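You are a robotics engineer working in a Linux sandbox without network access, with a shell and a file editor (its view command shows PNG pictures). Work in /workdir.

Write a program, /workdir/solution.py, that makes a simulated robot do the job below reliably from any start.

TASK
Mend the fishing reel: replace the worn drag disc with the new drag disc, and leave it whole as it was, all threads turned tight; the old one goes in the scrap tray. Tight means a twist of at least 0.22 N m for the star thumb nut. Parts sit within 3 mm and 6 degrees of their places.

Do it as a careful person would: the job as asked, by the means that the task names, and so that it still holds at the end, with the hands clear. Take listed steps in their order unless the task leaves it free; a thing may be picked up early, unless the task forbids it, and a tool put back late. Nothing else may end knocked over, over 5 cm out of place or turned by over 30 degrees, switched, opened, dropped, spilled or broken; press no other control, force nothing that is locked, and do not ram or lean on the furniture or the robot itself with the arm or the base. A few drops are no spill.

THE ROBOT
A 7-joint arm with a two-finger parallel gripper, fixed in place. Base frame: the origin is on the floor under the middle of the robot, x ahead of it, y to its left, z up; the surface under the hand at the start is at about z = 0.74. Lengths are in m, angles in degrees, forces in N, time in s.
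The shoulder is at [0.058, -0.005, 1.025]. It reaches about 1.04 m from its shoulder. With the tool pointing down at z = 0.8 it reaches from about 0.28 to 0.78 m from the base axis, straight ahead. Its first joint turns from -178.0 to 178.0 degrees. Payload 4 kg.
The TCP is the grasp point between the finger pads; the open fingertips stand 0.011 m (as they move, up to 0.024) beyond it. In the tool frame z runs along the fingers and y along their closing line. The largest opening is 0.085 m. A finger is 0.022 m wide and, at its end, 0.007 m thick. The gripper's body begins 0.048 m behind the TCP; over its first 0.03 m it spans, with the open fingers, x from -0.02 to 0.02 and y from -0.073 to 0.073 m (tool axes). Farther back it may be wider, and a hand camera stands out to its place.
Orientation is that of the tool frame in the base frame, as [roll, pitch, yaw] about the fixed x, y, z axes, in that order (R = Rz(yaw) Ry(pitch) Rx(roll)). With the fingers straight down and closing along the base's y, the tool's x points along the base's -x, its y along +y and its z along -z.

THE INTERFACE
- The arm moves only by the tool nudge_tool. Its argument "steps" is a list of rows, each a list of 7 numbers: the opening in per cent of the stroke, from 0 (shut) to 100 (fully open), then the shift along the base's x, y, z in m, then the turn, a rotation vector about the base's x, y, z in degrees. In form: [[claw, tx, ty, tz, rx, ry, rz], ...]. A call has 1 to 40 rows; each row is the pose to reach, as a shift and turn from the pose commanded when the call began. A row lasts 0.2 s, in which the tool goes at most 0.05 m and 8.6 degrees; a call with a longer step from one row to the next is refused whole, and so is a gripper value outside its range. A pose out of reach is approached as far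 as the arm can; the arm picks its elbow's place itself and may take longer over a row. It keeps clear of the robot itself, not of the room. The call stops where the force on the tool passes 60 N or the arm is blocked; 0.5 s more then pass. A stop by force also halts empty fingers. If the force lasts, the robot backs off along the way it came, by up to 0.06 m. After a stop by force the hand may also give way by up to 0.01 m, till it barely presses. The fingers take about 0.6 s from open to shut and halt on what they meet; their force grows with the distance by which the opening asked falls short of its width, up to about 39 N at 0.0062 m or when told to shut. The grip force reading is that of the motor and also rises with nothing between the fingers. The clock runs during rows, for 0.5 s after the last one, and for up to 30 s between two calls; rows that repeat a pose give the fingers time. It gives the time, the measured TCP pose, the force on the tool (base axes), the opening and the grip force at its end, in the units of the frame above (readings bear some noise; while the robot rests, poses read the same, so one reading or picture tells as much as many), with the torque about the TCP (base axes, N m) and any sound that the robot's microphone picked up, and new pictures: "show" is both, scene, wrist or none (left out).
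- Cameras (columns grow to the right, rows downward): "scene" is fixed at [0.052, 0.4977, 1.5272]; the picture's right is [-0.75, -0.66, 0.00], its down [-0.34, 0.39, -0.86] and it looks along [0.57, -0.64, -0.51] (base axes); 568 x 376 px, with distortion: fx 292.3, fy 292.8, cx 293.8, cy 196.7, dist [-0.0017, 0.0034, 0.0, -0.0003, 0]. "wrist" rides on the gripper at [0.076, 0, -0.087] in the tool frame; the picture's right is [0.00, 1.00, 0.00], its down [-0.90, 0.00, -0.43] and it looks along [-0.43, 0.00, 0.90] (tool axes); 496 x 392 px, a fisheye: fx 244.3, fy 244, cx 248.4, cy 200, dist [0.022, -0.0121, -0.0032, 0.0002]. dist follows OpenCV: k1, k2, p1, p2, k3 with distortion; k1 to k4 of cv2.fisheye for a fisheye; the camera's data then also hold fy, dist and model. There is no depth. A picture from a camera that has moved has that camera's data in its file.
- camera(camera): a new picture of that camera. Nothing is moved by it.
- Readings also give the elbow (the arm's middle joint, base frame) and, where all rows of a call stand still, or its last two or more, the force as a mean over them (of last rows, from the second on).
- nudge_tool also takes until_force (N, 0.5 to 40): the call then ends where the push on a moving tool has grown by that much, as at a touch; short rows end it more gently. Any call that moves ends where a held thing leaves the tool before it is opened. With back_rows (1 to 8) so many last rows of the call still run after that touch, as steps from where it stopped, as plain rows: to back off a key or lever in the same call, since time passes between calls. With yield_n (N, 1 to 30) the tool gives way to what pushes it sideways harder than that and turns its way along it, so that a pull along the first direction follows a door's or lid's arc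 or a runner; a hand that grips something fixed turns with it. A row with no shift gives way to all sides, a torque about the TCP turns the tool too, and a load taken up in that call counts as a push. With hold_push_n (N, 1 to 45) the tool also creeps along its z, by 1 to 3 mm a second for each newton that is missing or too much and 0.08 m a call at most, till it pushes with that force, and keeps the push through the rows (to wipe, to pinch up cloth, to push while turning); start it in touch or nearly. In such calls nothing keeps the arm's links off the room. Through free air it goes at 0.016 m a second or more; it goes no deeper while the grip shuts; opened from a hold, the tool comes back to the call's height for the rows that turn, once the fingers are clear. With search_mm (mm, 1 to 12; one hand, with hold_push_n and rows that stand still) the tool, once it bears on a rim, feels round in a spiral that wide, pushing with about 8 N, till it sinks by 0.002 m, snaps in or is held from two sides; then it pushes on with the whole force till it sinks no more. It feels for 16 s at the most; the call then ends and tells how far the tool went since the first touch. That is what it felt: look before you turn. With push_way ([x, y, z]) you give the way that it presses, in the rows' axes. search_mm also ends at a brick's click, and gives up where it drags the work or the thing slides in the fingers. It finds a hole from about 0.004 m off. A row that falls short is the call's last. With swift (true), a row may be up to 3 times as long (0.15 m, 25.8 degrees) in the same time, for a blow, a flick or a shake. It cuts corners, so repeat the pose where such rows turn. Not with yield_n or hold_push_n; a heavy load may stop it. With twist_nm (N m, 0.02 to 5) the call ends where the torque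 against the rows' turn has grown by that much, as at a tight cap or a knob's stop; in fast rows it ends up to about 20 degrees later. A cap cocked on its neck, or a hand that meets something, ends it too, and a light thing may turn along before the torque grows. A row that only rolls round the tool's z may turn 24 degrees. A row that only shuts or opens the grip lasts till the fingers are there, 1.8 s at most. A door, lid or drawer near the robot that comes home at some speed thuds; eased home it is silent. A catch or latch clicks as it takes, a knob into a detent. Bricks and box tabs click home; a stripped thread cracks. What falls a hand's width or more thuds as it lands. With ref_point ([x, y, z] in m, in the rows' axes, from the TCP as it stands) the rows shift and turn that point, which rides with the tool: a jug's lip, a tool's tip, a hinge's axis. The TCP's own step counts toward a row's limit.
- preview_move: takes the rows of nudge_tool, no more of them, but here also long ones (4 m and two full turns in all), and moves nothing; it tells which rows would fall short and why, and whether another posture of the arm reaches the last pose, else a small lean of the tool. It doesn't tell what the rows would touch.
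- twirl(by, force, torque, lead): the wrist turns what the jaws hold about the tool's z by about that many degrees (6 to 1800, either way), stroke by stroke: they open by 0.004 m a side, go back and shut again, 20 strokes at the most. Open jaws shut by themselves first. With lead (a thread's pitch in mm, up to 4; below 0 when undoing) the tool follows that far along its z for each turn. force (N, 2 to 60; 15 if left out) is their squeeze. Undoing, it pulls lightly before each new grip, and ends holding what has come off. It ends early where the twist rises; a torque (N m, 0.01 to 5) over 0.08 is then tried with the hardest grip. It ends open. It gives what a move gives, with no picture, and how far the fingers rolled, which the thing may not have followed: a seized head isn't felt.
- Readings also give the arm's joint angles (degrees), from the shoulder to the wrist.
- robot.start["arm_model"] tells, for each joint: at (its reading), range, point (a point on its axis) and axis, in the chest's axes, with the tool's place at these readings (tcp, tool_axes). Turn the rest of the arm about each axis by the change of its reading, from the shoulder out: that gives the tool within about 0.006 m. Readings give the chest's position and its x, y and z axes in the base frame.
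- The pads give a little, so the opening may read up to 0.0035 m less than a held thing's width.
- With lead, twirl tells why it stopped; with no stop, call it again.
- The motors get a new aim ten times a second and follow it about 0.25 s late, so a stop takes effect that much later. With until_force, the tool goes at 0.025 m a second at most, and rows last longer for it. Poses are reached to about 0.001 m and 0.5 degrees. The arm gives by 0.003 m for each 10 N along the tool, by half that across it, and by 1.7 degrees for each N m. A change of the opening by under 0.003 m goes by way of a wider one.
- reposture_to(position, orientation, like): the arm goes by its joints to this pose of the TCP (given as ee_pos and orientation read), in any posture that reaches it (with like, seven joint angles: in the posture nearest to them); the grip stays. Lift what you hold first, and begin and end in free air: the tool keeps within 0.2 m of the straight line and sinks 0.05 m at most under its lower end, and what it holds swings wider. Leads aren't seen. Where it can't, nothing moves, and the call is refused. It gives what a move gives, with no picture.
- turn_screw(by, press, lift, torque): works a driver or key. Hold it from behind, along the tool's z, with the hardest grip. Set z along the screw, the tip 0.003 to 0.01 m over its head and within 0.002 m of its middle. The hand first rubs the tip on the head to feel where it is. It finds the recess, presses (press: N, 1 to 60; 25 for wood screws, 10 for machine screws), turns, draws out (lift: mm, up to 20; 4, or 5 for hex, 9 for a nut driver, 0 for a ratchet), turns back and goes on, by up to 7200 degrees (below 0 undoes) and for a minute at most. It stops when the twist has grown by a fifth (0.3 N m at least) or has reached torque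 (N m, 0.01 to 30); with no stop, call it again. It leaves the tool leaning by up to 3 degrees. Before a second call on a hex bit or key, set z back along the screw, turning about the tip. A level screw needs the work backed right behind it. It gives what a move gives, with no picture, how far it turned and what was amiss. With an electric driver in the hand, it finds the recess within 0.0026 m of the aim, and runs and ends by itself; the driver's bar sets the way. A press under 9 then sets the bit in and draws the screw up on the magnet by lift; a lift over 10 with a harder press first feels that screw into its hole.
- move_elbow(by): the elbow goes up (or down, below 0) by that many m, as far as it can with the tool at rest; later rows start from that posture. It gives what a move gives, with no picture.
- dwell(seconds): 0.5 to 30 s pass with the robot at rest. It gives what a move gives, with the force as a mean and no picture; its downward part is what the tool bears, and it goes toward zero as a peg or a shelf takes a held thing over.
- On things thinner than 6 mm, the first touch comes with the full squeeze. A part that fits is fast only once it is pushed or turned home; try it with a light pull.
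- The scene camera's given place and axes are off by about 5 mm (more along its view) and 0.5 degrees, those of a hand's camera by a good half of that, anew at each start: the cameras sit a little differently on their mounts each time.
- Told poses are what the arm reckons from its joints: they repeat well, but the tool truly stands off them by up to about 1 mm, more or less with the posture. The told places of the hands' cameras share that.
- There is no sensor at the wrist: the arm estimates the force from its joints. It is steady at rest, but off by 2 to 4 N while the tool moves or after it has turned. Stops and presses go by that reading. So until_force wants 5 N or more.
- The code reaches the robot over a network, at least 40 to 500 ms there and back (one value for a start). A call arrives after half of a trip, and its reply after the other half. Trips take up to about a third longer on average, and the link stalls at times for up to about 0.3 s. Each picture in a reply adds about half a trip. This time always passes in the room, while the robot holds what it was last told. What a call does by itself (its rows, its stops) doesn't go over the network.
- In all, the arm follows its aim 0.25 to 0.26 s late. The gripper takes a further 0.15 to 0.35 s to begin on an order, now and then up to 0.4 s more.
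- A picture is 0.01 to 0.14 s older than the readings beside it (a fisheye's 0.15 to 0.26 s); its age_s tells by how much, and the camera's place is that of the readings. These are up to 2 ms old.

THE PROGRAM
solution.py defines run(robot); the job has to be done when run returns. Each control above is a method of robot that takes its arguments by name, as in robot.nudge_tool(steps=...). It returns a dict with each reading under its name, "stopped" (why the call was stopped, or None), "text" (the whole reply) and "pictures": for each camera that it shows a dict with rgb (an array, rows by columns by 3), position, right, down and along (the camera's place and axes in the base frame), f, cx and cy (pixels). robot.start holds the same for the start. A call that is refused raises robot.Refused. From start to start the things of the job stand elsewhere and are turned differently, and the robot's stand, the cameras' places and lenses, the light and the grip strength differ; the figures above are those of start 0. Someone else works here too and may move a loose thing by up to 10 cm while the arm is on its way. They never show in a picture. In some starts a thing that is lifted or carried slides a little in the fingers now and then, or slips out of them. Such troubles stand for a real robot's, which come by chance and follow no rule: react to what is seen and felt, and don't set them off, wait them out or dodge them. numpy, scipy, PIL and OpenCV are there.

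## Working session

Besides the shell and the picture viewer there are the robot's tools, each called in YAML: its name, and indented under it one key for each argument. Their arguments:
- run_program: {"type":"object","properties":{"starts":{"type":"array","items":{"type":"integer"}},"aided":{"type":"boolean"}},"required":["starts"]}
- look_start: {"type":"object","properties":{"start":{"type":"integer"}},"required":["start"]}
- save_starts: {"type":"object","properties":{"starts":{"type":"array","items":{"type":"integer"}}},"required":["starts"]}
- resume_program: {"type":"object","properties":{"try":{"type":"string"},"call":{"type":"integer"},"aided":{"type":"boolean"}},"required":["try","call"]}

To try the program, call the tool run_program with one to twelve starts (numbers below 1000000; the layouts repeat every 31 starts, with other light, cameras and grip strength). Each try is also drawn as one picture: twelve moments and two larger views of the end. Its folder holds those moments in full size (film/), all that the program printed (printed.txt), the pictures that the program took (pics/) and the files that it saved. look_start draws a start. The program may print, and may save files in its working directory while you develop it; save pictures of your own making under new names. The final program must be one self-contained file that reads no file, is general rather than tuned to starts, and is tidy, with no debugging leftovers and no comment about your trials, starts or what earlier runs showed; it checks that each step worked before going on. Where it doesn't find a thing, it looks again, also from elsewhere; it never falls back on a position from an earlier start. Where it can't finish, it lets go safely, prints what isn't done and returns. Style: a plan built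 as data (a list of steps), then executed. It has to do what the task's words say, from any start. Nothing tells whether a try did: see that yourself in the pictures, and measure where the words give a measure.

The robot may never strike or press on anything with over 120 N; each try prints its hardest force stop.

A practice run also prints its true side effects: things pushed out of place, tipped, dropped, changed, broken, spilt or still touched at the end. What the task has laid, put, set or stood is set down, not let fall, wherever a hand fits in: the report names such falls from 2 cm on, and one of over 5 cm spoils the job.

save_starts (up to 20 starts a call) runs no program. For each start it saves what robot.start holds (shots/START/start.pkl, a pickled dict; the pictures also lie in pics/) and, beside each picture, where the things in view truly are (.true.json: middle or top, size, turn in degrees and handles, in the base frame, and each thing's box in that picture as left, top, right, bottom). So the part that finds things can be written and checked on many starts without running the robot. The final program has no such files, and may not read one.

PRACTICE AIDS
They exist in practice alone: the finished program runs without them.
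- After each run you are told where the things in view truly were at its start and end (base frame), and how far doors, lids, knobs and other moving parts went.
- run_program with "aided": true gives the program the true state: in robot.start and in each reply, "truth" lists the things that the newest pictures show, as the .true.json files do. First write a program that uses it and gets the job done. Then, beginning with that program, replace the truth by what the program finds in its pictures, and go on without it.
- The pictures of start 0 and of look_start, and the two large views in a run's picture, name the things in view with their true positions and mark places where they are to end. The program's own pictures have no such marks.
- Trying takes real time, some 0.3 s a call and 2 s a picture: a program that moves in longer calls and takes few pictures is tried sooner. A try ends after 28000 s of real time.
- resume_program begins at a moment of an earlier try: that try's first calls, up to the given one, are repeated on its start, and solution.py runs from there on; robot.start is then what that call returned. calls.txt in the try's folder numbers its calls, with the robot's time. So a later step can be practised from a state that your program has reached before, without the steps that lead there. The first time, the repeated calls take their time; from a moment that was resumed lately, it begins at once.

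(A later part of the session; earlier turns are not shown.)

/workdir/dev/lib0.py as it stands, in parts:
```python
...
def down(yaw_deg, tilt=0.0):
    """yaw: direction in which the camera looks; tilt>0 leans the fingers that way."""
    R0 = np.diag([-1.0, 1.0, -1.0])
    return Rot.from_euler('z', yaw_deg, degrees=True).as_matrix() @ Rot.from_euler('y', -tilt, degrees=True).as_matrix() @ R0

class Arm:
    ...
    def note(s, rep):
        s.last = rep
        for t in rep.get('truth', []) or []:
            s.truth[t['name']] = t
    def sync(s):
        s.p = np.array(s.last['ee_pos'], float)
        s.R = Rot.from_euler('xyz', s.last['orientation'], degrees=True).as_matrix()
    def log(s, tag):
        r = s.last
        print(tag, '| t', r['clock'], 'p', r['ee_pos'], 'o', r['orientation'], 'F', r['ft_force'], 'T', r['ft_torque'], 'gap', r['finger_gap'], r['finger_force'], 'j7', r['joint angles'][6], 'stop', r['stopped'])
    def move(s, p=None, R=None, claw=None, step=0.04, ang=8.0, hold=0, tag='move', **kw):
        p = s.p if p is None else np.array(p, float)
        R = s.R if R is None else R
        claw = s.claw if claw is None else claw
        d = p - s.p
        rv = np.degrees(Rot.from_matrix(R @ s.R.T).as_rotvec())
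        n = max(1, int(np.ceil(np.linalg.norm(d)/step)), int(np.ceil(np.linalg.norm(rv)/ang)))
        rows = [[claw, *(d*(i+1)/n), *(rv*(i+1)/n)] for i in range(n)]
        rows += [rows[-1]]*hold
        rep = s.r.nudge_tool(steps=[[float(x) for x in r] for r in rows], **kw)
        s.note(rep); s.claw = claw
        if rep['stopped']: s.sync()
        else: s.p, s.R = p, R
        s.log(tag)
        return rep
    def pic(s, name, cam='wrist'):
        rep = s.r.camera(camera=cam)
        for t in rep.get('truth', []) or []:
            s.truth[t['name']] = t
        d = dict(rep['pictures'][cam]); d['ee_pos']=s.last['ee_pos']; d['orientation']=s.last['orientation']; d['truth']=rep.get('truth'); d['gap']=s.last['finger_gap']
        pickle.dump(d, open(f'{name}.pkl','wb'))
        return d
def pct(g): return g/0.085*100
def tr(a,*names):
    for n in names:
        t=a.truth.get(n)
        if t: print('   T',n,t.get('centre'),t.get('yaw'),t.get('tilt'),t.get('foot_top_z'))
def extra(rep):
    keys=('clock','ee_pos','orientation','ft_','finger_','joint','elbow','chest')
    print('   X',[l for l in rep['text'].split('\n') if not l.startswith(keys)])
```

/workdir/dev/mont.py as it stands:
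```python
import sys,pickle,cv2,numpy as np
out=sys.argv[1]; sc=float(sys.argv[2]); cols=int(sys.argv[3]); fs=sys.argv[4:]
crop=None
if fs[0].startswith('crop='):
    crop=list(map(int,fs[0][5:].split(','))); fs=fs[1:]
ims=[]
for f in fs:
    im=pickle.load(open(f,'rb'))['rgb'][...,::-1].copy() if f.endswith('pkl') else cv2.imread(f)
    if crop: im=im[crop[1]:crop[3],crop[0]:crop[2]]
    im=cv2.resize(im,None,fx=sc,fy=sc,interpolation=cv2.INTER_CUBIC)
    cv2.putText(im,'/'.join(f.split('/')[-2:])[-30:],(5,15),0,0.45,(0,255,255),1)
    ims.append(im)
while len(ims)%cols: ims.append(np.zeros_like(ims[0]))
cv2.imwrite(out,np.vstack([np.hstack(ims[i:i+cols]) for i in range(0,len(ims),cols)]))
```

```bash
cd /workdir; R=$(ls -d runs/* | tail -1); grep -A1 touch $R/printed.txt; cat $R/calls.txt | tail -5
```

```text
touch0.0 | t 7.9 p [0.4503, -0.0999, 0.7643] o [179.9, -0.1, 180.0] F [0.6, 1.3, 1.7] T [-0.36, 0.15, 0.12] gap 0.0 31.3 j7 -151.8 stop stopped in row 14: the force on the tool changed by as much as was asked; the commanded pose now lies on the row's line, as far along as the tool got
   X ["stopped in row 14: the force on the tool changed by as much as was asked; the commanded pose now lies on the row's line, as far along as the tool got"]
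--
touch0.02 | t 14.5 p [0.45, -0.1001, 0.7644] o [180.0, -0.1, -179.9] F [-2.1, -0.5, 0.3] T [-0.02, -0.49, 0.26] gap 0.02 0.1 j7 -151.4 stop stopped in row 14: the force on the tool changed by as much as was asked; the commanded pose now lies on the row's line, as far along as the tool got
   X ["stopped in row 14: the force on the tool changed by as much as was asked; the commanded pose now lies on the row's line, as far along as the tool got"]
--
touch0.04 | t 21.4 p [0.45, -0.1001, 0.7631] o [-179.7, 0.2, -179.9] F [-0.4, 1.3, 1.8] T [0.03, -0.16, 0.02] gap 0.04 0.2 j7 -151.2 stop stopped in row 16: the force on the tool changed by as much as was asked; the commanded pose now lies on the row's line, as far along as the tool got
   X ["stopped in row 16: the force on the tool changed by as much as was asked; the commanded pose now lies on the row's line, as far along as the tool got"]
--
touch0.06 | t 28.6 p [0.4501, -0.0997, 0.7594] o [179.9, -0.1, 179.5] F [1.5, 1.3, 1.3] T [-0.27, -0.01, 0.14] gap 0.06 0.6 j7 -150.9 stop stopped in row 17: the force on the tool changed by as much as was asked; the commanded pose now lies on the row's line, as far along as the tool got
   X ["stopped in row 17: the force on the tool changed by as much as was asked; the commanded pose now lies on the row's line, as far along as the tool got"]
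--
touch0.085 | t 37.7 p [0.4499, -0.0997, 0.7514] o [-180.0, -0.1, -180.0] F [-2.5, 1.5, 1.1] T [-0.27, -0.3, 0.15] gap 0.0848 0.6 j7 -149.7 stop stopped in row 27: the force on the tool changed by as much as was asked; the commanded pose now lies on the row's line, as far along as the tool got
   X ["stopped in row 27: the force on the tool changed by as much as was asked; the commanded pose now lies on the row's line, as far along as the tool got"]
28 53.8 s nudge_tool
29 55.1 s nudge_tool
30 56.4 s nudge_tool
31 57.4 s nudge_tool
32 57.5 s camera
```

```bash
cd /workdir; python3 - <<'EOF'
s=open('dev/lib0.py').read()
s=s.replace("""        if rep['stopped']: s.sync()
""","""        if rep['stopped']:
            if np.linalg.norm(rv)<1 and np.linalg.norm(d)>1e-4:
                u=d/np.linalg.norm(d); s.p=s.p+u*((np.array(rep['ee_pos'])-s.p)@u)
            else: s.sync()
""").replace("'stop', r['stopped'])","'stop', (r['stopped'] or '')[:60])")
open('dev/lib0.py','w').write(s)
EOF
cat dev/lib0.py > solution.py; cat >> solution.py <<'EOF'

def run(robot):
    a = Arm(robot)
    x,y=0.61,-0.08
    a.move([0.45,-0.2,0.91], down(0),claw=0)
    a.move([0.45,-0.2,0.775]); a.pic('capheld')
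    a.move([0.45,-0.2,0.76], step=0.001, until_force=5,tag='touch'); a.pic('capdown'); tr(a,'spindle cap')
    a.move(claw=pct(0.06),hold=3)
    a.move([0.45,-0.2,0.82]); a.pic('captable'); tr(a,'spindle cap')
    a.move([0.45,-0.2,0.90])
    a.move([x,y,0.90],down(30)); a.pic('nut0')
    a.move([x,y,0.856],hold=2); a.pic('nut1')
    a.move(claw=0,hold=3,tag='grip'); a.pic('nut2'); tr(a,'star thumb nut')
    for k in range(1,7):
        a.move(R=down(30+k*5),hold=2,tag='turn'); extra(a.last)
    a.pic('nut3'); tr(a,'star thumb nut','pressure plate','reel spool')
    for k in range(5):
        rep=robot.twirl(by=-360,force=20,lead=-1.5); a.note(rep); a.sync(); a.log('twirl'); extra(rep)
        a.pic(f'nut4{k}'); tr(a,'star thumb nut','pressure plate','reel spool')
        if rep['finger_force']>5: break
EOF
```

```text
(no output)
```

resume_program:
  try: "004_start0"
  call: 32
  aided: true

```text
start 0: the program ran to its end; ended at 283 s after 32 calls; force stops 0; side effects: none; picture: runs/005_start0/film.png
truly, at the start (base frame, m): reel spool middle [0.61, -0.08, 0.799], turned -90.0 degrees; new drag disc middle [0.483, 0.136, 0.744], turned -70.0 degrees; pressure plate middle [0.61, -0.08, 0.826], turned -90.0 degrees; star thumb nut middle [0.61, -0.08, 0.839], turned -90.0 degrees; spindle cap middle [0.61, -0.08, 0.856], turned -90.0 degrees; reel scrap top [0.624, -0.277, 0.744], turned -81.0 degrees
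truly, at the end (base frame, m): reel spool middle [0.61, -0.08, 0.799], turned -90.0 degrees; new drag disc middle [0.483, 0.136, 0.744], turned -70.0 degrees; pressure plate middle [0.61, -0.08, 0.826], turned -90.0 degrees; star thumb nut middle [0.61, -0.08, 0.845], turned -59.0 degrees; spindle cap middle [0.45, -0.199, 0.747], turned -91.0 degrees; worn drag disc middle [0.61, -0.08, 0.815], turned -90.0 degrees; reel scrap top [0.624, -0.277, 0.744], turned -81.0 degrees; scrap tray middle [0.624, -0.277, 0.751], turned -81.0 degrees; reel leaflet middle [0.912, -0.214, 0.873], turned -89.0 degrees; mosquito coil middle [0.645, 0.355, 0.778], turned -90.0 degrees; coil pin middle [0.565, 0.355, 0.768], turned -90.0 degrees; coil rest middle [0.61, 0.355, 0.761], turned -90.0 degrees
T [0.18, -0.32, -0.36] gap 0.0432 39.1 j7 -114.6 stop 
   X ['mean force: [-2.14, -4.31, 1.84]']
turn | t 83.4 p [0.6099, -0.0809, 0.8566] o [179.9, -0.2, -120.5] F [-1.1, -3.9, 1.1] T [0.11, -0.22, -0.35] gap 0.0432 39.0 j7 -110.5 stop 
   X ['mean force: [-1.41, -4.15, 1.18]']
   T star thumb nut [0.61, -0.08, 0.839] -60.0 0 [0.833, 0.845]
   T pressure plate [0.61, -0.08, 0.826] -90.0 0 [0.82, 0.833]
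   T reel spool [0.61, -0.08, 0.799] -90.0 0 [0.774, 0.824]
twirl | t 111.6 p [0.6101, -0.0808, 0.8583] o [-179.9, 0.6, 59.6] F [-3.0, -2.0, -2.4] T [0.09, -0.59, -0.28] gap 0.064 0.0 j7 49.1 stop 
   X ['mean force: [-2.7, -2.09, -2.19]', 'fingers rolled: -360.0', 'strokes: 3']
   T star thumb nut [0.61, -0.08, 0.84] -60.0 0 [0.834, 0.846]
   T pressure plate [0.61, -0.08, 0.826] -90.0 0 [0.82, 0.833]
   T reel spool [0.61, -0.08, 0.799] -90.0 0 [0.774, 0.824]
twirl | t 153.2 p [0.6101, -0.0803, 0.8599] o [179.2, 1.3, 59.9] F [-4.2, -1.6, -0.8] T [0.15, -0.74, -0.48] gap 0.064 0.1 j7 53.4 stop 
   X ['mean force: [-4.15, -1.57, -1.0]', 'fingers rolled: -360.0', 'strokes: 4']
   T star thumb nut [0.61, -0.08, 0.842] -60.0 0 [0.836, 0.848]
   T pressure plate [0.61, -0.08, 0.826] -90.0 0 [0.82, 0.833]
   T reel spool [0.61, -0.08, 0.799] -90.0 0 [0.774, 0.824]
twirl | t 196.4 p [0.6101, -0.0804, 0.8621] o [178.7, 1.2, 60.0] F [-3.6, -1.5, -0.2] T [-0.03, -0.66, -0.52] gap 0.064 0.1 j7 55.8 stop 
   X ['mean force: [-2.81, -1.44, -0.43]', 'fingers rolled: -360.0', 'strokes: 4']
   T star thumb nut [0.61, -0.08, 0.843] -60.0 0 [0.837, 0.849]
   T pressure plate [0.61, -0.08, 0.826] -90.0 0 [0.82, 0.833]
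   T reel spool [0.61, -0.08, 0.799] -90.0 0 [0.774, 0.824]
twirl | t 239.3 p [0.6101, -0.0797, 0.8642] o [178.5, 1.1, 60.4] F [-4.6, -3.1, -0.6] T [0.24, -0.58, -0.42] gap 0.064 0.0 j7 57.4 stop 
   X ['mean force: [-4.37, -2.82, -1.19]', 'fingers rolled: -360.0', 'strokes: 4']
   T star thumb nut [0.61, -0.08, 0.844] -60.0 0 [0.838, 0.85]
   T pressure plate [0.61, -0.08, 0.826] -90.0 0 [0.82, 0.833]
   T reel spool [0.61, -0.08, 0.799] -90.0 0 [0.774, 0.824]
twirl | t 282.4 p [0.6095, -0.0804, 0.8665] o [177.6, 0.9, 60.8] F [-3.3, -2.5, -1.5] T [0.07, -0.4, -0.38] gap 0.0645 0.1 j7 58.3 stop 
   X ['mean force: [-3.51, -2.21, -1.88]', 'fingers rolled: -360.0', 'strokes: 4']
   T star thumb nut [0.61, -0.08, 0.845] -59.0 0 [0.839, 0.851]
   T pressure plate [0.61, -0.08, 0.826] -90.0 0 [0.82, 0.833]
   T reel spool [0.61, -0.08, 0.799] -90.0 0 [0.774, 0.824]
```

```bash
cd /workdir; R=$(ls -d runs/* | tail -1); head -32 $R/printed.txt
```

```text
move | t 59.4 p [0.4498, -0.1995, 0.9104] o [179.8, 0.0, 179.6] F [0.8, 1.2, 1.7] T [-0.26, 0.28, 0.06] gap 0.016 38.9 j7 -142.7 stop 
move | t 60.9 p [0.4499, -0.2001, 0.7746] o [179.9, -0.1, 179.6] F [0.3, 1.7, 1.3] T [-0.27, 0.11, 0.02] gap 0.016 38.2 j7 -137.5 stop 
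touch | t 64.2 p [0.4494, -0.1994, 0.7671] o [179.9, -0.2, 179.7] F [-0.7, -0.9, 1.6] T [0.26, -0.01, -0.17] gap 0.016 39.0 j7 -137.1 stop stopped in row 11: the force on the tool changed by as much 
   T spindle cap [0.45, -0.199, 0.748] -91.0 1 [0.74, 0.755]
move | t 66.8 p [0.4494, -0.1995, 0.7671] o [179.9, -0.2, 179.7] F [-0.5, -1.2, 0.6] T [0.23, -0.01, -0.15] gap 0.0605 0.0 j7 -137.1 stop 
move | t 67.9 p [0.4496, -0.2, 0.8204] o [180.0, 0.0, 179.7] F [-2.0, -1.0, -1.1] T [0.13, -0.28, -0.21] gap 0.0605 0.0 j7 -138.8 stop 
   T spindle cap [0.45, -0.199, 0.747] -91.0 0 [0.74, 0.755]
move | t 69.5 p [0.4498, -0.1995, 0.9008] o [180.0, -0.1, 179.7] F [-1.7, -0.6, -1.5] T [0.03, -0.14, -0.38] gap 0.0605 0.1 j7 -141.7 stop 
move | t 71.2 p [0.6105, -0.0795, 0.9003] o [179.7, -0.4, -150.1] F [-3.9, -1.7, 0.1] T [0.08, -0.54, -0.2] gap 0.0605 0.0 j7 -135.8 stop 
move | t 73.0 p [0.6091, -0.0795, 0.8558] o [179.6, -0.2, -150.2] F [-2.3, -2.2, -0.8] T [0.43, -0.33, -0.26] gap 0.0605 0.1 j7 -134.9 stop 
grip | t 75.3 p [0.6098, -0.0808, 0.8565] o [179.9, -0.1, -150.3] F [1.2, -1.8, 1.2] T [-0.01, 0.17, -0.29] gap 0.0432 39.2 j7 -135.0 stop 
   T star thumb nut [0.61, -0.08, 0.839] -90.0 0 [0.833, 0.845]
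turn | t 76.9 p [0.6098, -0.0808, 0.8565] o [179.9, -0.1, -145.3] F [-0.9, -2.3, 3.4] T [-0.13, -0.25, -0.49] gap 0.0432 38.9 j7 -130.7 stop 
   X ['mean force: [-0.88, -2.27, 3.07]']
turn | t 78.2 p [0.6099, -0.0808, 0.8565] o [179.9, -0.2, -140.3] F [-0.7, -3.3, 1.2] T [0.02, -0.21, -0.35] gap 0.0432 39.1 j7 -127.4 stop 
   X ['mean force: [-0.57, -3.46, 1.57]']
turn | t 79.5 p [0.6099, -0.0809, 0.8565] o [179.9, -0.2, -135.5] F [-2.5, -2.8, 2.9] T [0.06, -0.35, -0.33] gap 0.0432 38.7 j7 -123.3 stop 
   X ['mean force: [-2.21, -3.0, 2.66]']
turn | t 80.8 p [0.6099, -0.0809, 0.8566] o [179.9, -0.2, -130.3] F [-2.2, -3.7, 1.6] T [0.07, -0.43, -0.28] gap 0.0432 38.8 j7 -118.8 stop 
   X ['mean force: [-2.1, -4.06, 1.51]']
turn | t 82.1 p [0.6099, -0.0809, 0.8566] o [179.9, -0.2, -125.4] F [-1.9, -4.8, 1.8] T [0.18, -0.32, -0.36] gap 0.0432 39.1 j7 -114.6 stop 
   X ['mean force: [-2.14, -4.31, 1.84]']
turn | t 83.4 p [0.6099, -0.0809, 0.8566] o [179.9, -0.2, -120.5] F [-1.1, -3.9, 1.1] T [0.11, -0.22, -0.35] gap 0.0432 39.0 j7 -110.5 stop 
   X ['mean force: [-1.41, -4.15, 1.18]']
   T star thumb nut [0.61, -0.08, 0.839] -60.0 0 [0.833, 0.845]
   T pressure plate [0.61, -0.08, 0.826] -90.0 0 [0.82, 0.833]
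   T reel spool [0.61, -0.08, 0.799] -90.0 0 [0.774, 0.824]
twirl | t 111.6 p [0.6101, -0.0808, 0.8583] o [-179.9, 0.6, 59.6] F [-3.0, -2.0, -2.4] T [0.09, -0.59, -0.28] gap 0.064 0.0 j7 49.1 stop 
   X ['mean force: [-2.7, -2.09, -2.19]', 'fingers rolled: -360.0', 'strokes: 3']
   T star thumb nut [0.61, -0.08, 0.84] -60.0 0 [0.834, 0.846]
   T pressure plate [0.61, -0.08, 0.826] -90.0 0 [0.82, 0.833]
   T reel spool [0.61, -0.08, 0.799] -90.0 0 [0.774, 0.824]
```

```bash
cd /workdir; tail -3 runs/005_start0/calls.txt; grep -n "75.\|73.0\|71.2" runs/005_start0/calls.txt; cat dev/lib0.py > solution.py; cat >> solution.py <<'EOF'

def run(robot):
    a = Arm(robot)
    x,y=0.61,-0.08
    z=0.862
    a.move([x,y,z],down(240),claw=pct(0.06))
    a.move([x,y,z],down(120),ang=8)
    a.move([x,y,z],down(0),ang=8)
    a.pic('n0')
    for k in range(24):
        a.move(claw=0,tag='grip')
        z+=0.00125/2
        a.move([x,y,z],down(179.9),tag='turn'); extra(a.last)
        a.move([x,y,z+0.003],hold=2,tag='pull'); extra(a.last)
        up=a.last['ee_pos'][2]-z; f=a.last['ft_force'][2]
        a.pic(f'n{k+1}'); tr(a,'star thumb nut')
        if up>0.002 and f>-3: break
        a.move([x,y,z])
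        a.move(claw=pct(0.06),tag='open')
        a.move(R=down(0))
    a.move([x,y,0.90],step=0.005); extra(a.last)
    a.move(R=down(0)); a.pic('nutup'); tr(a,'star thumb nut')
EOF
```

```text
62 239.5 s camera
63 282.4 s twirl
64 282.6 s camera
42:42 71.2 s nudge_tool
44:44 73.0 s nudge_tool
46:46 75.3 s nudge_tool
47:47 75.5 s camera
```

resume_program:
  try: "005_start0"
  call: 64
  aided: true

```text
start 0: the program ran to its end; ended at 325 s after 18 calls; force stops 0; side effects: reel star is still touched; picture: runs/006_start0/film.png
truly, at the start (base frame, m): reel spool middle [0.61, -0.08, 0.799], turned -90.0 degrees; new drag disc middle [0.483, 0.136, 0.744], turned -70.0 degrees; pressure plate middle [0.61, -0.08, 0.826], turned -90.0 degrees; star thumb nut middle [0.61, -0.08, 0.839], turned -90.0 degrees; spindle cap middle [0.61, -0.08, 0.856], turned -90.0 degrees; reel scrap top [0.624, -0.277, 0.744], turned -81.0 degrees
truly, at the end (base frame, m): reel spool middle [0.61, -0.08, 0.799], turned -90.0 degrees; new drag disc middle [0.483, 0.136, 0.744], turned -70.0 degrees; pressure plate middle [0.61, -0.08, 0.826], turned -90.0 degrees; star thumb nut middle [0.61, -0.08, 0.889], turned 120.0 degrees; spindle cap middle [0.45, -0.199, 0.747], turned -91.0 degrees; worn drag disc middle [0.61, -0.08, 0.815], turned -90.0 degrees; reel scrap top [0.624, -0.277, 0.744], turned -81.0 degrees; scrap tray middle [0.624, -0.277, 0.751], turned -81.0 degrees; reel leaflet middle [0.912, -0.214, 0.873], turned -89.0 degrees
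move | t 284.1 p [0.61, -0.0798, 0.8619] o [-179.9, 0.1, 60.0] F [-3.6, -2.6, 0.2] T [0.2, -0.55, -0.23] gap 0.06 0.0 j7 59.3 stop 
move | t 287.8 p [0.6096, -0.0798, 0.8623] o [179.8, 0.1, -60.1] F [-4.2, -1.0, -2.9] T [-0.13, -0.66, -0.3] gap 0.06 0.1 j7 -42.7 stop 
move | t 291.5 p [0.61, -0.0799, 0.8615] o [-179.9, 0.1, -180.0] F [-1.3, -0.4, -1.4] T [0.16, -0.33, -0.25] gap 0.06 0.0 j7 -146.0 stop 
grip | t 294.0 p [0.6099, -0.0808, 0.8621] o [-179.8, 0.2, -180.0] F [-0.8, -0.3, -1.0] T [-0.11, -0.04, -0.29] gap 0.0432 38.6 j7 -145.9 stop 
turn | t 299.3 p [0.6098, -0.0807, 0.8627] o [-179.9, 0.2, -0.1] F [-7.1, -2.5, -0.7] T [0.12, -0.79, -0.3] gap 0.0432 38.6 j7 8.3 stop 
   X []
pull | t 300.6 p [0.6098, -0.0807, 0.8628] o [-179.9, 0.2, -0.1] F [-4.8, -2.2, -8.1] T [0.14, -0.91, -0.32] gap 0.0432 38.5 j7 8.3 stop 
   X ['mean force: [-4.75, -2.25, -7.03]']
   T star thumb nut [0.61, -0.08, 0.846] 120.0 0 [0.84, 0.852]
move | t 301.8 p [0.6098, -0.0807, 0.8628] o [-179.9, 0.2, -0.1] F [-7.7, -3.0, -0.6] T [0.24, -0.71, -0.3] gap 0.0432 38.7 j7 8.3 stop 
open | t 303.1 p [0.61, -0.0802, 0.8632] o [-179.9, 0.1, -0.1] F [-4.3, -3.2, -1.7] T [0.36, -0.85, -0.23] gap 0.06 0.0 j7 8.2 stop 
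move | t 308.4 p [0.6099, -0.0805, 0.8625] o [-179.8, 0.3, 179.8] F [-1.0, 0.0, -1.1] T [-0.08, -0.21, -0.31] gap 0.06 0.1 j7 -146.3 stop 
grip | t 310.2 p [0.6099, -0.0807, 0.8624] o [-179.9, 0.1, 179.8] F [-0.5, -0.8, -0.3] T [0.06, -0.07, -0.35] gap 0.0432 38.8 j7 -146.4 stop 
turn | t 315.5 p [0.61, -0.0806, 0.8637] o [180.0, -0.2, -0.1] F [-5.2, -2.2, -2.2] T [-0.05, -0.72, -0.42] gap 0.0432 38.7 j7 8.0 stop 
   X []
pull | t 316.8 p [0.6101, -0.0802, 0.8665] o [180.0, -0.2, -0.2] F [-3.9, -2.8, -1.9] T [0.03, -0.56, -0.25] gap 0.0432 38.2 j7 7.9 stop 
   X ['mean force: [-4.05, -2.63, -1.65]']
   T star thumb nut [0.61, -0.08, 0.85] -60.0 0 [0.843, 0.856]
move | t 319.2 p [0.6099, -0.0803, 0.9003] o [-180.0, -0.2, -0.3] F [-5.1, -1.3, -1.5] T [-0.01, -0.75, -0.46] gap 0.0432 38.6 j7 7.9 stop 
   X []
move | t 324.5 p [0.6097, -0.0801, 0.8996] o [-179.8, 0.0, 180.0] F [-1.6, -0.4, 0.2] T [0.12, -0.15, -0.33] gap 0.0432 37.8 j7 -148.8 stop 
   T star thumb nut [0.61, -0.08, 0.889] 120.0 0 [0.883, 0.895]
```

```bash
cd /workdir; R=$(ls -d runs/* | tail -1); grep "pull\|T star\|heard" $R/printed.txt | cut -c1-150
```

```text
pull | t 300.6 p [0.6098, -0.0807, 0.8628] o [-179.9, 0.2, -0.1] F [-4.8, -2.2, -8.1] T [0.14, -0.91, -0.32] gap 0.0432 38.5 j7 8.3 stop 
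   T star thumb nut [0.61, -0.08, 0.846] 120.0 0 [0.84, 0.852]
pull | t 316.8 p [0.6101, -0.0802, 0.8665] o [180.0, -0.2, -0.2] F [-3.9, -2.8, -1.9] T [0.03, -0.56, -0.25] gap 0.0432 38.2 j7 7.9 stop 
   T star thumb nut [0.61, -0.08, 0.85] -60.0 0 [0.843, 0.856]
   T star thumb nut [0.61, -0.08, 0.889] 120.0 0 [0.883, 0.895]
```

```bash
cd /workdir; python3 dev/mont.py pics/a.png 2 4 crop=140,110,360,330 runs/004_start0/cap[012].pkl runs/005_start0/{capheld,capdown,captable,nut0,nut1,nut2}.pkl runs/006_start0/{n0,n2,nutup}.pkl; tail -1 runs/006_start0/calls.txt
```

```text
82 324.7 s camera
```

View /workdir/pics/a.png

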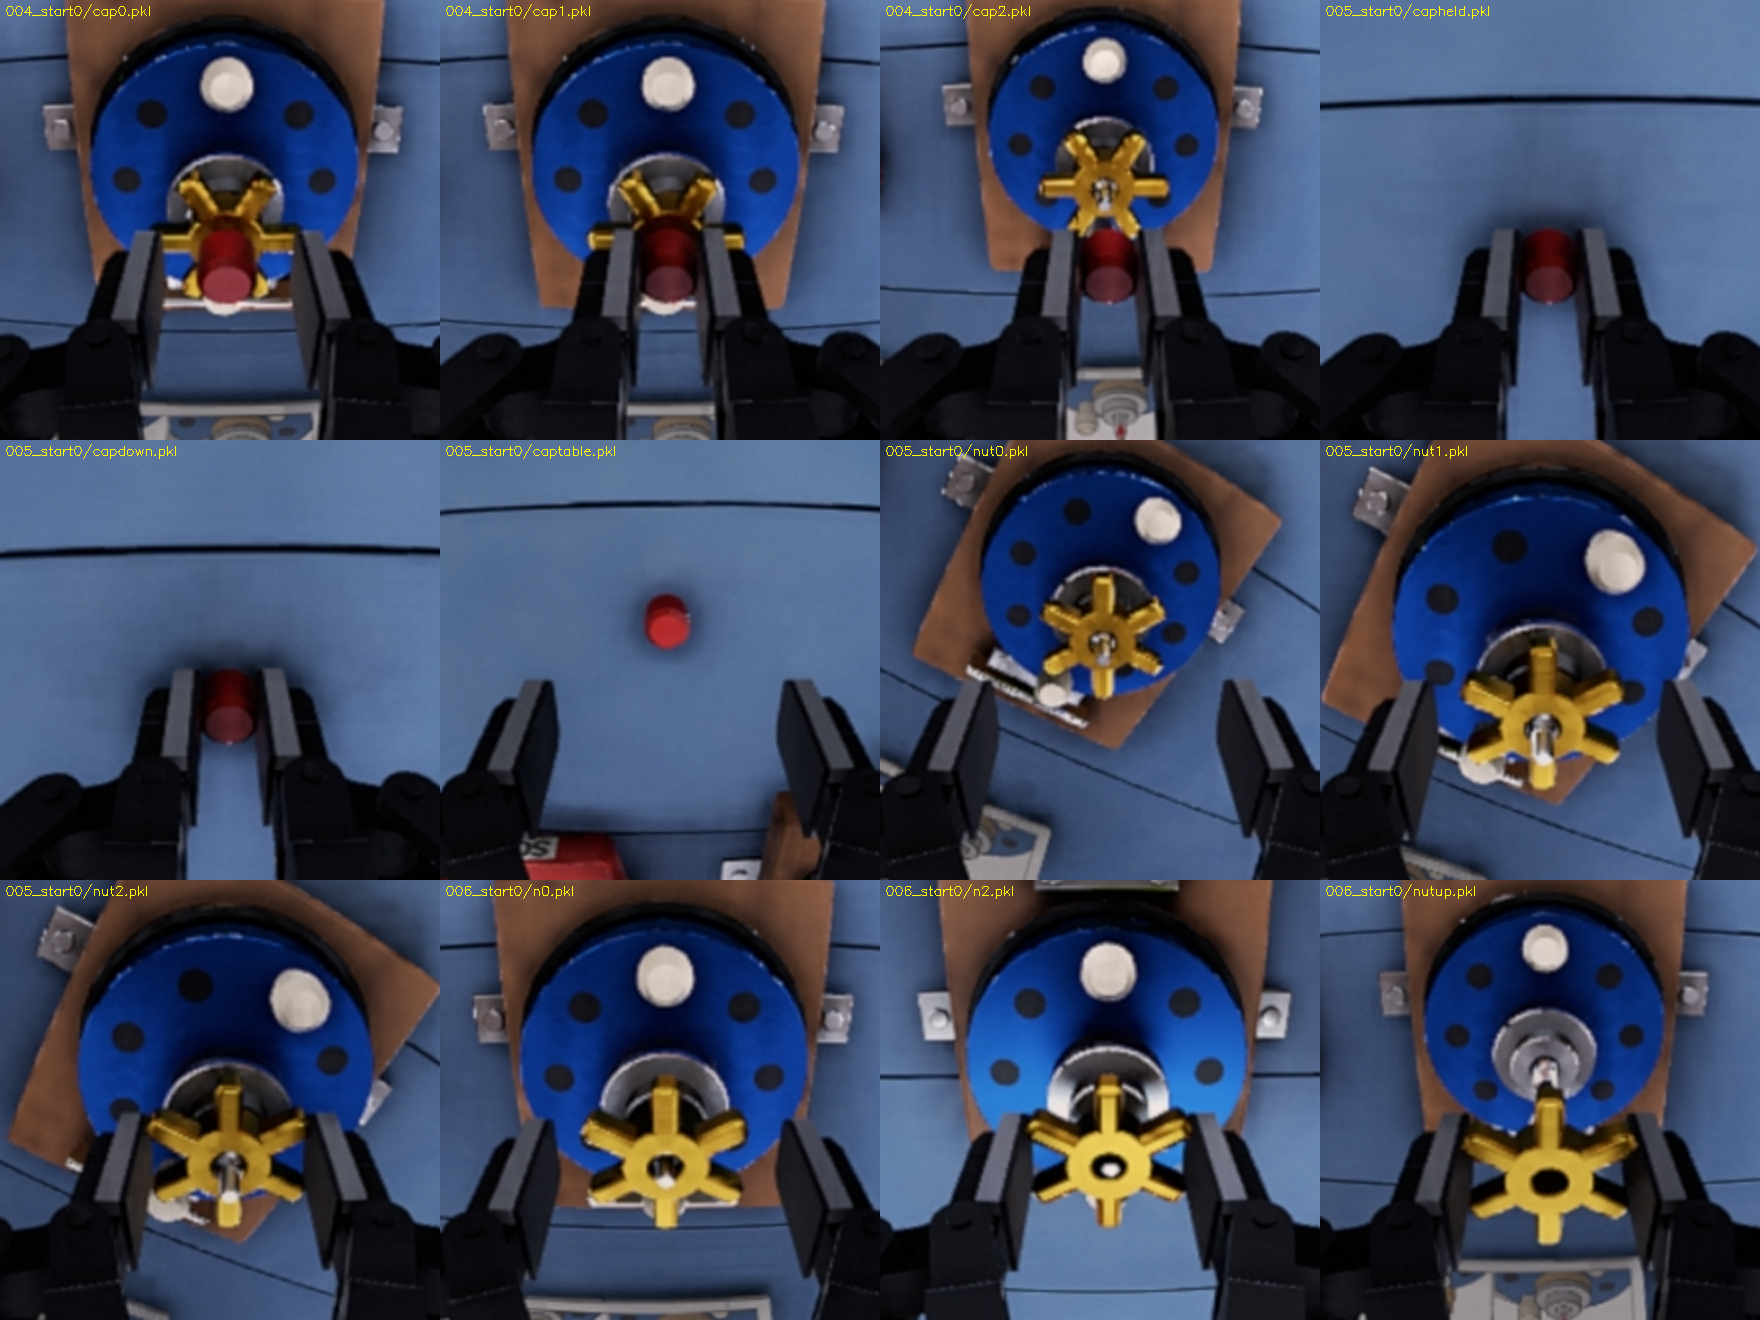

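```bash
cd /workdir; cat dev/lib0.py > solution.py; cat >> solution.py <<'EOF'

def run(robot):
    a = Arm(robot)
    x,y=0.6098,-0.0807
    a.R=down(0); a.claw=0
    def put(px,py,z,name,op):
        a.move([px,py,0.91],down(0))
        a.move([px,py,z+0.006])
        a.move([px,py,z-0.006], step=0.001, until_force=5,tag='touch'); a.pic(name[:4]+'down'); tr(a,name)
        a.move(claw=pct(op))
        a.move([px,py,0.82]); a.pic(name[:4]+'table'); tr(a,name)
        a.move([px,py,0.91])
    put(0.45,-0.12,0.751,'star thumb nut',0.06)
    a.move([x,y,0.90],claw=pct(0.04)); a.pic('p0')
    a.move([x,y,0.850]); a.pic('p1')
    a.move(claw=0,tag='grip'); a.pic('p2')
    a.move([x,y,0.91],step=0.005); extra(a.last); a.pic('p3'); tr(a,'pressure plate')
    put(0.45,-0.04,0.770,'pressure plate',0.055)
    a.move([x,y,0.90]); a.pic('w0')
    a.move([x,y,0.836]); a.pic('w1')
    a.move(claw=0,tag='grip'); a.pic('w2')
    a.move([x,y,0.91],step=0.005); extra(a.last); a.pic('w3'); tr(a,'worn drag disc')
    put(0.624,-0.277,0.769,'worn drag disc',0.05)
    a.move([x,y,0.90],claw=100); a.pic('e0')
    a.move([x,y-0.03,0.92],down(80,0))
    a.move([x,y-0.02,0.87],down(80,50)); a.pic('e1')
    a.move([x,y-0.03,0.92],down(80,0))
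    a.move([0.483,0.136,0.91],down(0),claw=pct(0.06))
    a.move([0.483,0.136,0.80]); a.pic('d0')
    a.move([0.483,0.136,0.765]); a.pic('d1')
    a.move(claw=0,tag='grip'); a.pic('d2')
    a.move([0.483,0.136,0.91]); a.pic('d3')
    a.move([x,y,0.91]); a.pic('d4'); tr(a,'new drag disc')
    a.move([x,y,0.89])
    a.move([x,y,0.83],step=0.001,until_force=5,tag='ins'); extra(a.last); a.pic('d5'); tr(a,'new drag disc')
EOF
```

```text
(no output)
```

resume_program:
  try: "006_start0"
  call: 82
  aided: true

```text
start 0: the program crashed; ended at 396 s after 59 calls; force stops 0; side effects: reel disc is still touched; picture: runs/007_start0/film.png
truly, at the start (base frame, m): reel spool middle [0.61, -0.08, 0.799], turned -90.0 degrees; new drag disc middle [0.483, 0.136, 0.744], turned -70.0 degrees; pressure plate middle [0.61, -0.08, 0.826], turned -90.0 degrees; star thumb nut middle [0.61, -0.08, 0.839], turned -90.0 degrees; spindle cap middle [0.61, -0.08, 0.856], turned -90.0 degrees; reel scrap top [0.624, -0.277, 0.744], turned -81.0 degrees
truly, at the end (base frame, m): reel spool middle [0.61, -0.081, 0.799], turned -90.0 degrees; new drag disc middle [0.611, -0.08, 0.87], turned -70.0 degrees; pressure plate middle [0.45, -0.04, 0.746], turned -90.0 degrees; star thumb nut middle [0.45, -0.12, 0.746], turned 121.0 degrees; spindle cap middle [0.45, -0.199, 0.747], turned -91.0 degrees; worn drag disc middle [0.625, -0.277, 0.748], turned -89.0 degrees; reel scrap top [0.624, -0.277, 0.744], turned -81.0 degrees; scrap tray middle [0.624, -0.277, 0.751], turned -81.0 degrees; reel leaflet middle [0.912, -0.214, 0.873], turned -89.0 degrees
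 -0.2774, 0.9097] o [-179.8, 0.1, -179.9] F [2.2, -2.5, -1.2] T [0.42, 0.24, -0.03] gap 0.0495 0.0 j7 -136.1 stop 
move | t 374.5 p [0.6089, -0.0818, 0.8994] o [-179.6, 0.1, 180.0] F [2.4, -2.4, -0.1] T [0.7, 0.33, 0.05] gap 0.0848 0.0 j7 -148.8 stop 
move | t 377.7 p [0.61, -0.1117, 0.9199] o [180.0, -0.1, -100.1] F [0.9, -1.0, -1.4] T [0.19, 0.32, -0.19] gap 0.0848 0.0 j7 -76.4 stop 
move | t 379.8 p [0.6096, -0.1008, 0.8693] o [179.7, 50.1, -100.0] F [-1.8, -4.7, -2.7] T [0.71, -0.27, 0.02] gap 0.0848 0.0 j7 -47.5 stop 
move | t 382.4 p [0.6097, -0.1112, 0.9202] o [-179.8, 0.2, -100.1] F [-1.6, -2.0, -0.2] T [0.35, -0.37, -0.21] gap 0.0848 0.1 j7 -76.5 stop 
move | t 385.5 p [0.4824, 0.1354, 0.9101] o [-180.0, 0.2, 179.7] F [1.7, -2.1, -1.1] T [0.3, 0.14, 0.0] gap 0.06 0.1 j7 -169.9 stop 
move | t 386.8 p [0.4832, 0.1357, 0.7996] o [-180.0, 0.1, 179.8] F [1.0, -1.2, 0.3] T [0.38, 0.22, 0.09] gap 0.06 0.0 j7 -158.9 stop 
move | t 388.1 p [0.4823, 0.1352, 0.7645] o [-180.0, 0.1, 179.8] F [1.5, -0.7, 1.4] T [0.11, 0.21, 0.16] gap 0.06 0.1 j7 -155.8 stop 
grip | t 390.4 p [0.4821, 0.1352, 0.7648] o [179.9, 0.1, 179.8] F [-1.0, -1.2, 0.2] T [0.27, -0.16, 0.06] gap 0.0365 38.7 j7 -155.7 stop 
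move | t 392.2 p [0.4824, 0.1351, 0.9095] o [179.9, 0.2, 179.8] F [1.9, -1.5, -0.3] T [0.52, 0.26, -0.06] gap 0.0365 38.4 j7 -167.5 stop 
move | t 394.6 p [0.61, -0.0808, 0.9099] o [179.9, 0.1, 179.9] F [1.1, 0.0, -0.4] T [0.02, 0.19, -0.1] gap 0.0365 38.6 j7 -146.3 stop 
   T new drag disc [0.611, -0.081, 0.889] -70.0 0 [0.885, 0.894]
move | t 395.8 p [0.6095, -0.0808, 0.8906] o [179.9, 0.2, 179.8] F [0.1, -0.7, 0.5] T [0.3, 0.07, 0.09] gap 0.0365 38.6 j7 -145.5 stop 
Traceback (most recent call last):
  File "solution.py", line 90, in run
    a.move([x,y,0.83],step=0.001,until_force=5,tag='ins'); extra(a.last); a.pic('d5'); tr(a,'new drag disc')
    ~~~~~~^^^^^^^^^^^^^^^^^^^^^^^^^^^^^^^^^^^^^^^^^^^^^^^
  File "solution.py", line 32, in move
    rep = s.r.nudge_tool(steps=[[float(x) for x in r] for r in rows], **kw)
Refused: the rows must be a list of 1 to 40 entries
```

```bash
cd /workdir; R=$(ls -d runs/* | tail -1); grep -v "^move" $R/printed.txt | cut -c1-150;  python3 dev/mont.py pics/a.png 1.8 5 crop=140,110,360,330 $R/{startable,p0,p2,p3,prestable,w0,w2,w3,worntable,e0,e1,d0,d2,d4,d5}.pkl; tail -6 $R/calls.txt
```

```text
touch | t 329.4 p [0.4491, -0.1209, 0.7626] o [-179.9, 0.0, -179.9] F [-1.6, -0.9, 1.2] T [0.18, -0.05, 0.15] gap 0.0432 38.7 j7 -122.8 stop stopped i
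   T star thumb nut [0.449, -0.121, 0.746] 121.0 0 [0.74, 0.752]
   T star thumb nut [0.45, -0.12, 0.746] 121.0 0 [0.74, 0.752]
grip | t 338.5 p [0.6097, -0.0807, 0.8496] o [-179.8, 0.1, -179.9] F [0.7, -0.3, -0.9] T [0.22, 0.03, 0.07] gap 0.024 38.8 j7 -146.1 stop 
   X []
   T pressure plate [0.61, -0.081, 0.887] -90.0 0 [0.881, 0.894]
touch | t 348.4 p [0.4496, -0.0401, 0.7696] o [-179.8, 0.0, -179.9] F [-0.7, -0.1, 0.2] T [-0.11, -0.13, -0.03] gap 0.024 39.1 j7 -132.8 stop stopped 
   T pressure plate [0.45, -0.04, 0.746] -90.0 0 [0.74, 0.753]
   T pressure plate [0.45, -0.04, 0.746] -90.0 0 [0.74, 0.753]
grip | t 357.9 p [0.6089, -0.0811, 0.836] o [-179.8, 0.1, -179.9] F [-1.0, 0.0, -0.7] T [-0.13, -0.03, -0.07] gap 0.038 37.8 j7 -145.1 stop 
   X []
   T worn drag disc [0.611, -0.08, 0.89] -89.0 2 [0.885, 0.895]
touch | t 368.4 p [0.6236, -0.2775, 0.7694] o [-179.8, 0.1, -179.9] F [0.3, -2.0, 0.7] T [0.38, 0.05, 0.15] gap 0.038 38.8 j7 -131.8 stop stopped in r
   T worn drag disc [0.625, -0.277, 0.749] -89.0 2 [0.744, 0.754]
   T worn drag disc [0.625, -0.277, 0.748] -89.0 0 [0.744, 0.753]
grip | t 390.4 p [0.4821, 0.1352, 0.7648] o [179.9, 0.1, 179.8] F [-1.0, -1.2, 0.2] T [0.27, -0.16, 0.06] gap 0.0365 38.7 j7 -155.7 stop 
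   T new drag disc [0.611, -0.081, 0.889] -70.0 0 [0.885, 0.894]
Traceback (most recent call last):
  File "solution.py", line 90, in run
    a.move([x,y,0.83],step=0.001,until_force=5,tag='ins'); extra(a.last); a.pic('d5'); tr(a,'new drag disc')
    ~~~~~~^^^^^^^^^^^^^^^^^^^^^^^^^^^^^^^^^^^^^^^^^^^^^^^
  File "solution.py", line 32, in move
    rep = s.r.nudge_tool(steps=[[float(x) for x in r] for r in rows], **kw)
Refused: the rows must be a list of 1 to 40 entries
135 390.6 s camera
136 392.2 s nudge_tool
137 392.4 s camera
138 394.6 s nudge_tool
139 394.8 s camera
140 395.8 s nudge_toolTraceback (most recent call last):
  File "/workdir/dev/mont.py", line 8, in <module>
    im=pickle.load(open(f,'rb'))['rgb'][...,::-1].copy() if f.endswith('pkl') else cv2.imread(f)
                   ~~~~^^^^^^^^
FileNotFoundError: [Errno 2] No such file or directory: 'runs/007_start0/d5.pkl'
```

View /workdir/pics/a.png

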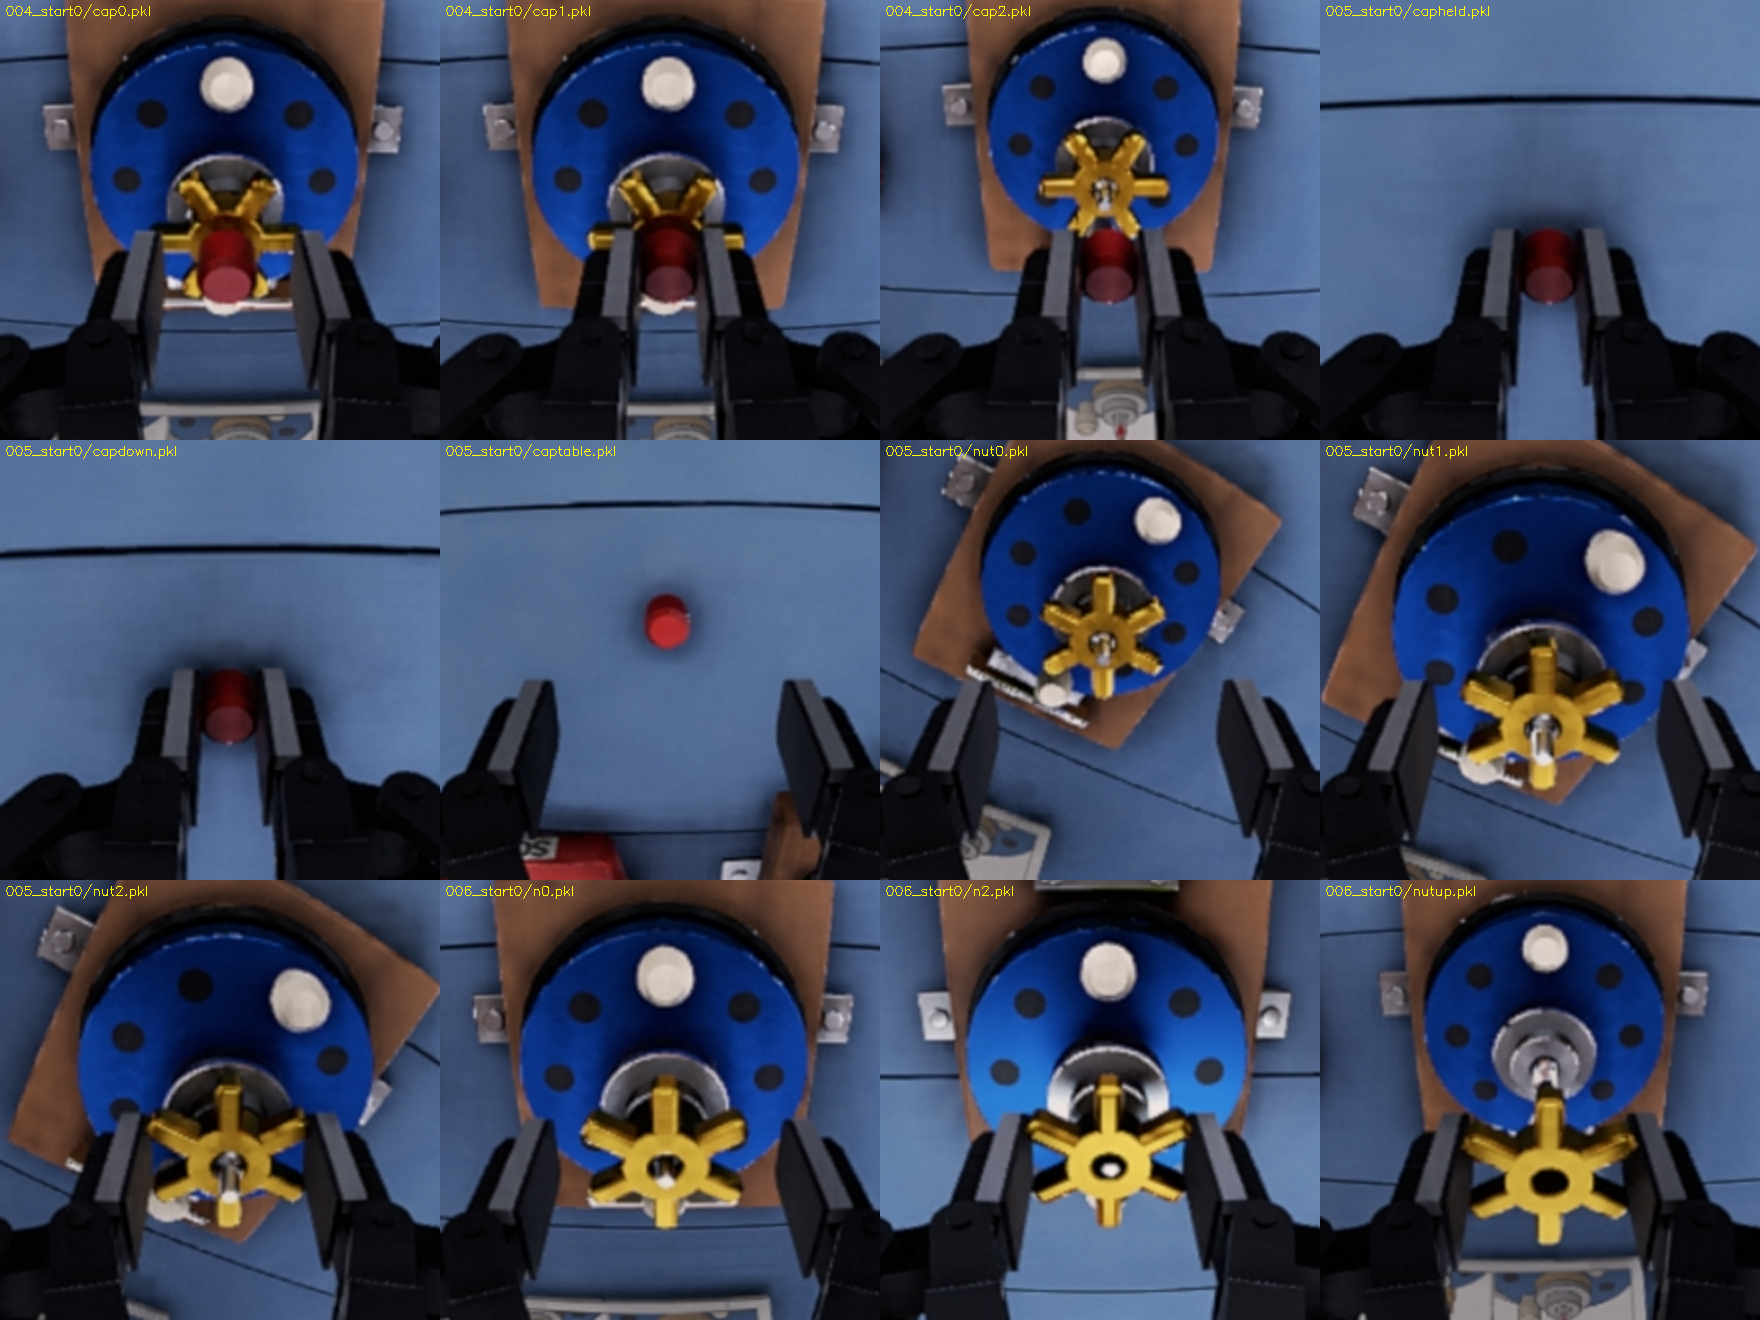

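```bash
cd /workdir; sed -i 's/        rows = \[\[claw, \*(d/        n = min(n, 40-hold)\n        rows = [[claw, *(d/' dev/lib0.py; R=runs/007_start0; python3 dev/mont.py pics/a.png 1.6 5 crop=140,110,360,330 $R/{startable,p0,p2,p3,prestable,w0,w2,w3,worntable,e0,e1,d0,d2,d4}.pkl;  cat dev/lib0.py > solution.py; cat >> solution.py <<'EOF'

def run(robot):
    a = Arm(robot)
    x,y=0.6098,-0.0807
    a.R=down(0); a.claw=0; a.p=np.array([x,y,0.89])
    a.move([x,y,0.83],step=0.001,until_force=5,tag='ins'); extra(a.last); a.pic('d5'); tr(a,'new drag disc')
    a.move(claw=pct(0.05)); a.move([x,y,0.90]); a.pic('d6'); tr(a,'new drag disc')
    def fetch(px,py,z,op,name):
        a.move([px,py,0.90],claw=pct(op)); a.move([px,py,z]); a.move(claw=0,tag='grip')
        a.move([px,py,0.90]); a.move([x,y,0.90]); a.pic(name[:4]+'held'); tr(a,name)
    fetch(0.45,-0.04,0.7696,0.045,'pressure plate')
    for dx in (0.004,0.003,0.002,0.0015,0.001,-0.001,-0.0015,-0.002,-0.003):
        a.move([x+dx,y,0.895])
        a.move([x+dx,y,0.878],step=0.001,until_force=5,tag=f'ins{dx}'); a.pic('tmp'); tr(a,'pressure plate')
        a.move([x+dx,y,0.895],step=0.005)
    a.move([x,y,0.89])
    a.move([x,y,0.845],step=0.001,until_force=5,tag='ins'); extra(a.last); a.pic('p5'); tr(a,'pressure plate')
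    a.move(claw=pct(0.05)); a.move([x,y,0.90]); a.pic('p6'); tr(a,'pressure plate')
    fetch(0.4495,-0.1205,0.764,0.06,'star thumb nut')
    a.move([x,y,0.885])
    a.move([x,y,0.855],step=0.001,until_force=5,tag='ins'); extra(a.last); a.pic('n5'); tr(a,'star thumb nut')
EOF
```

```text
(no output)
```

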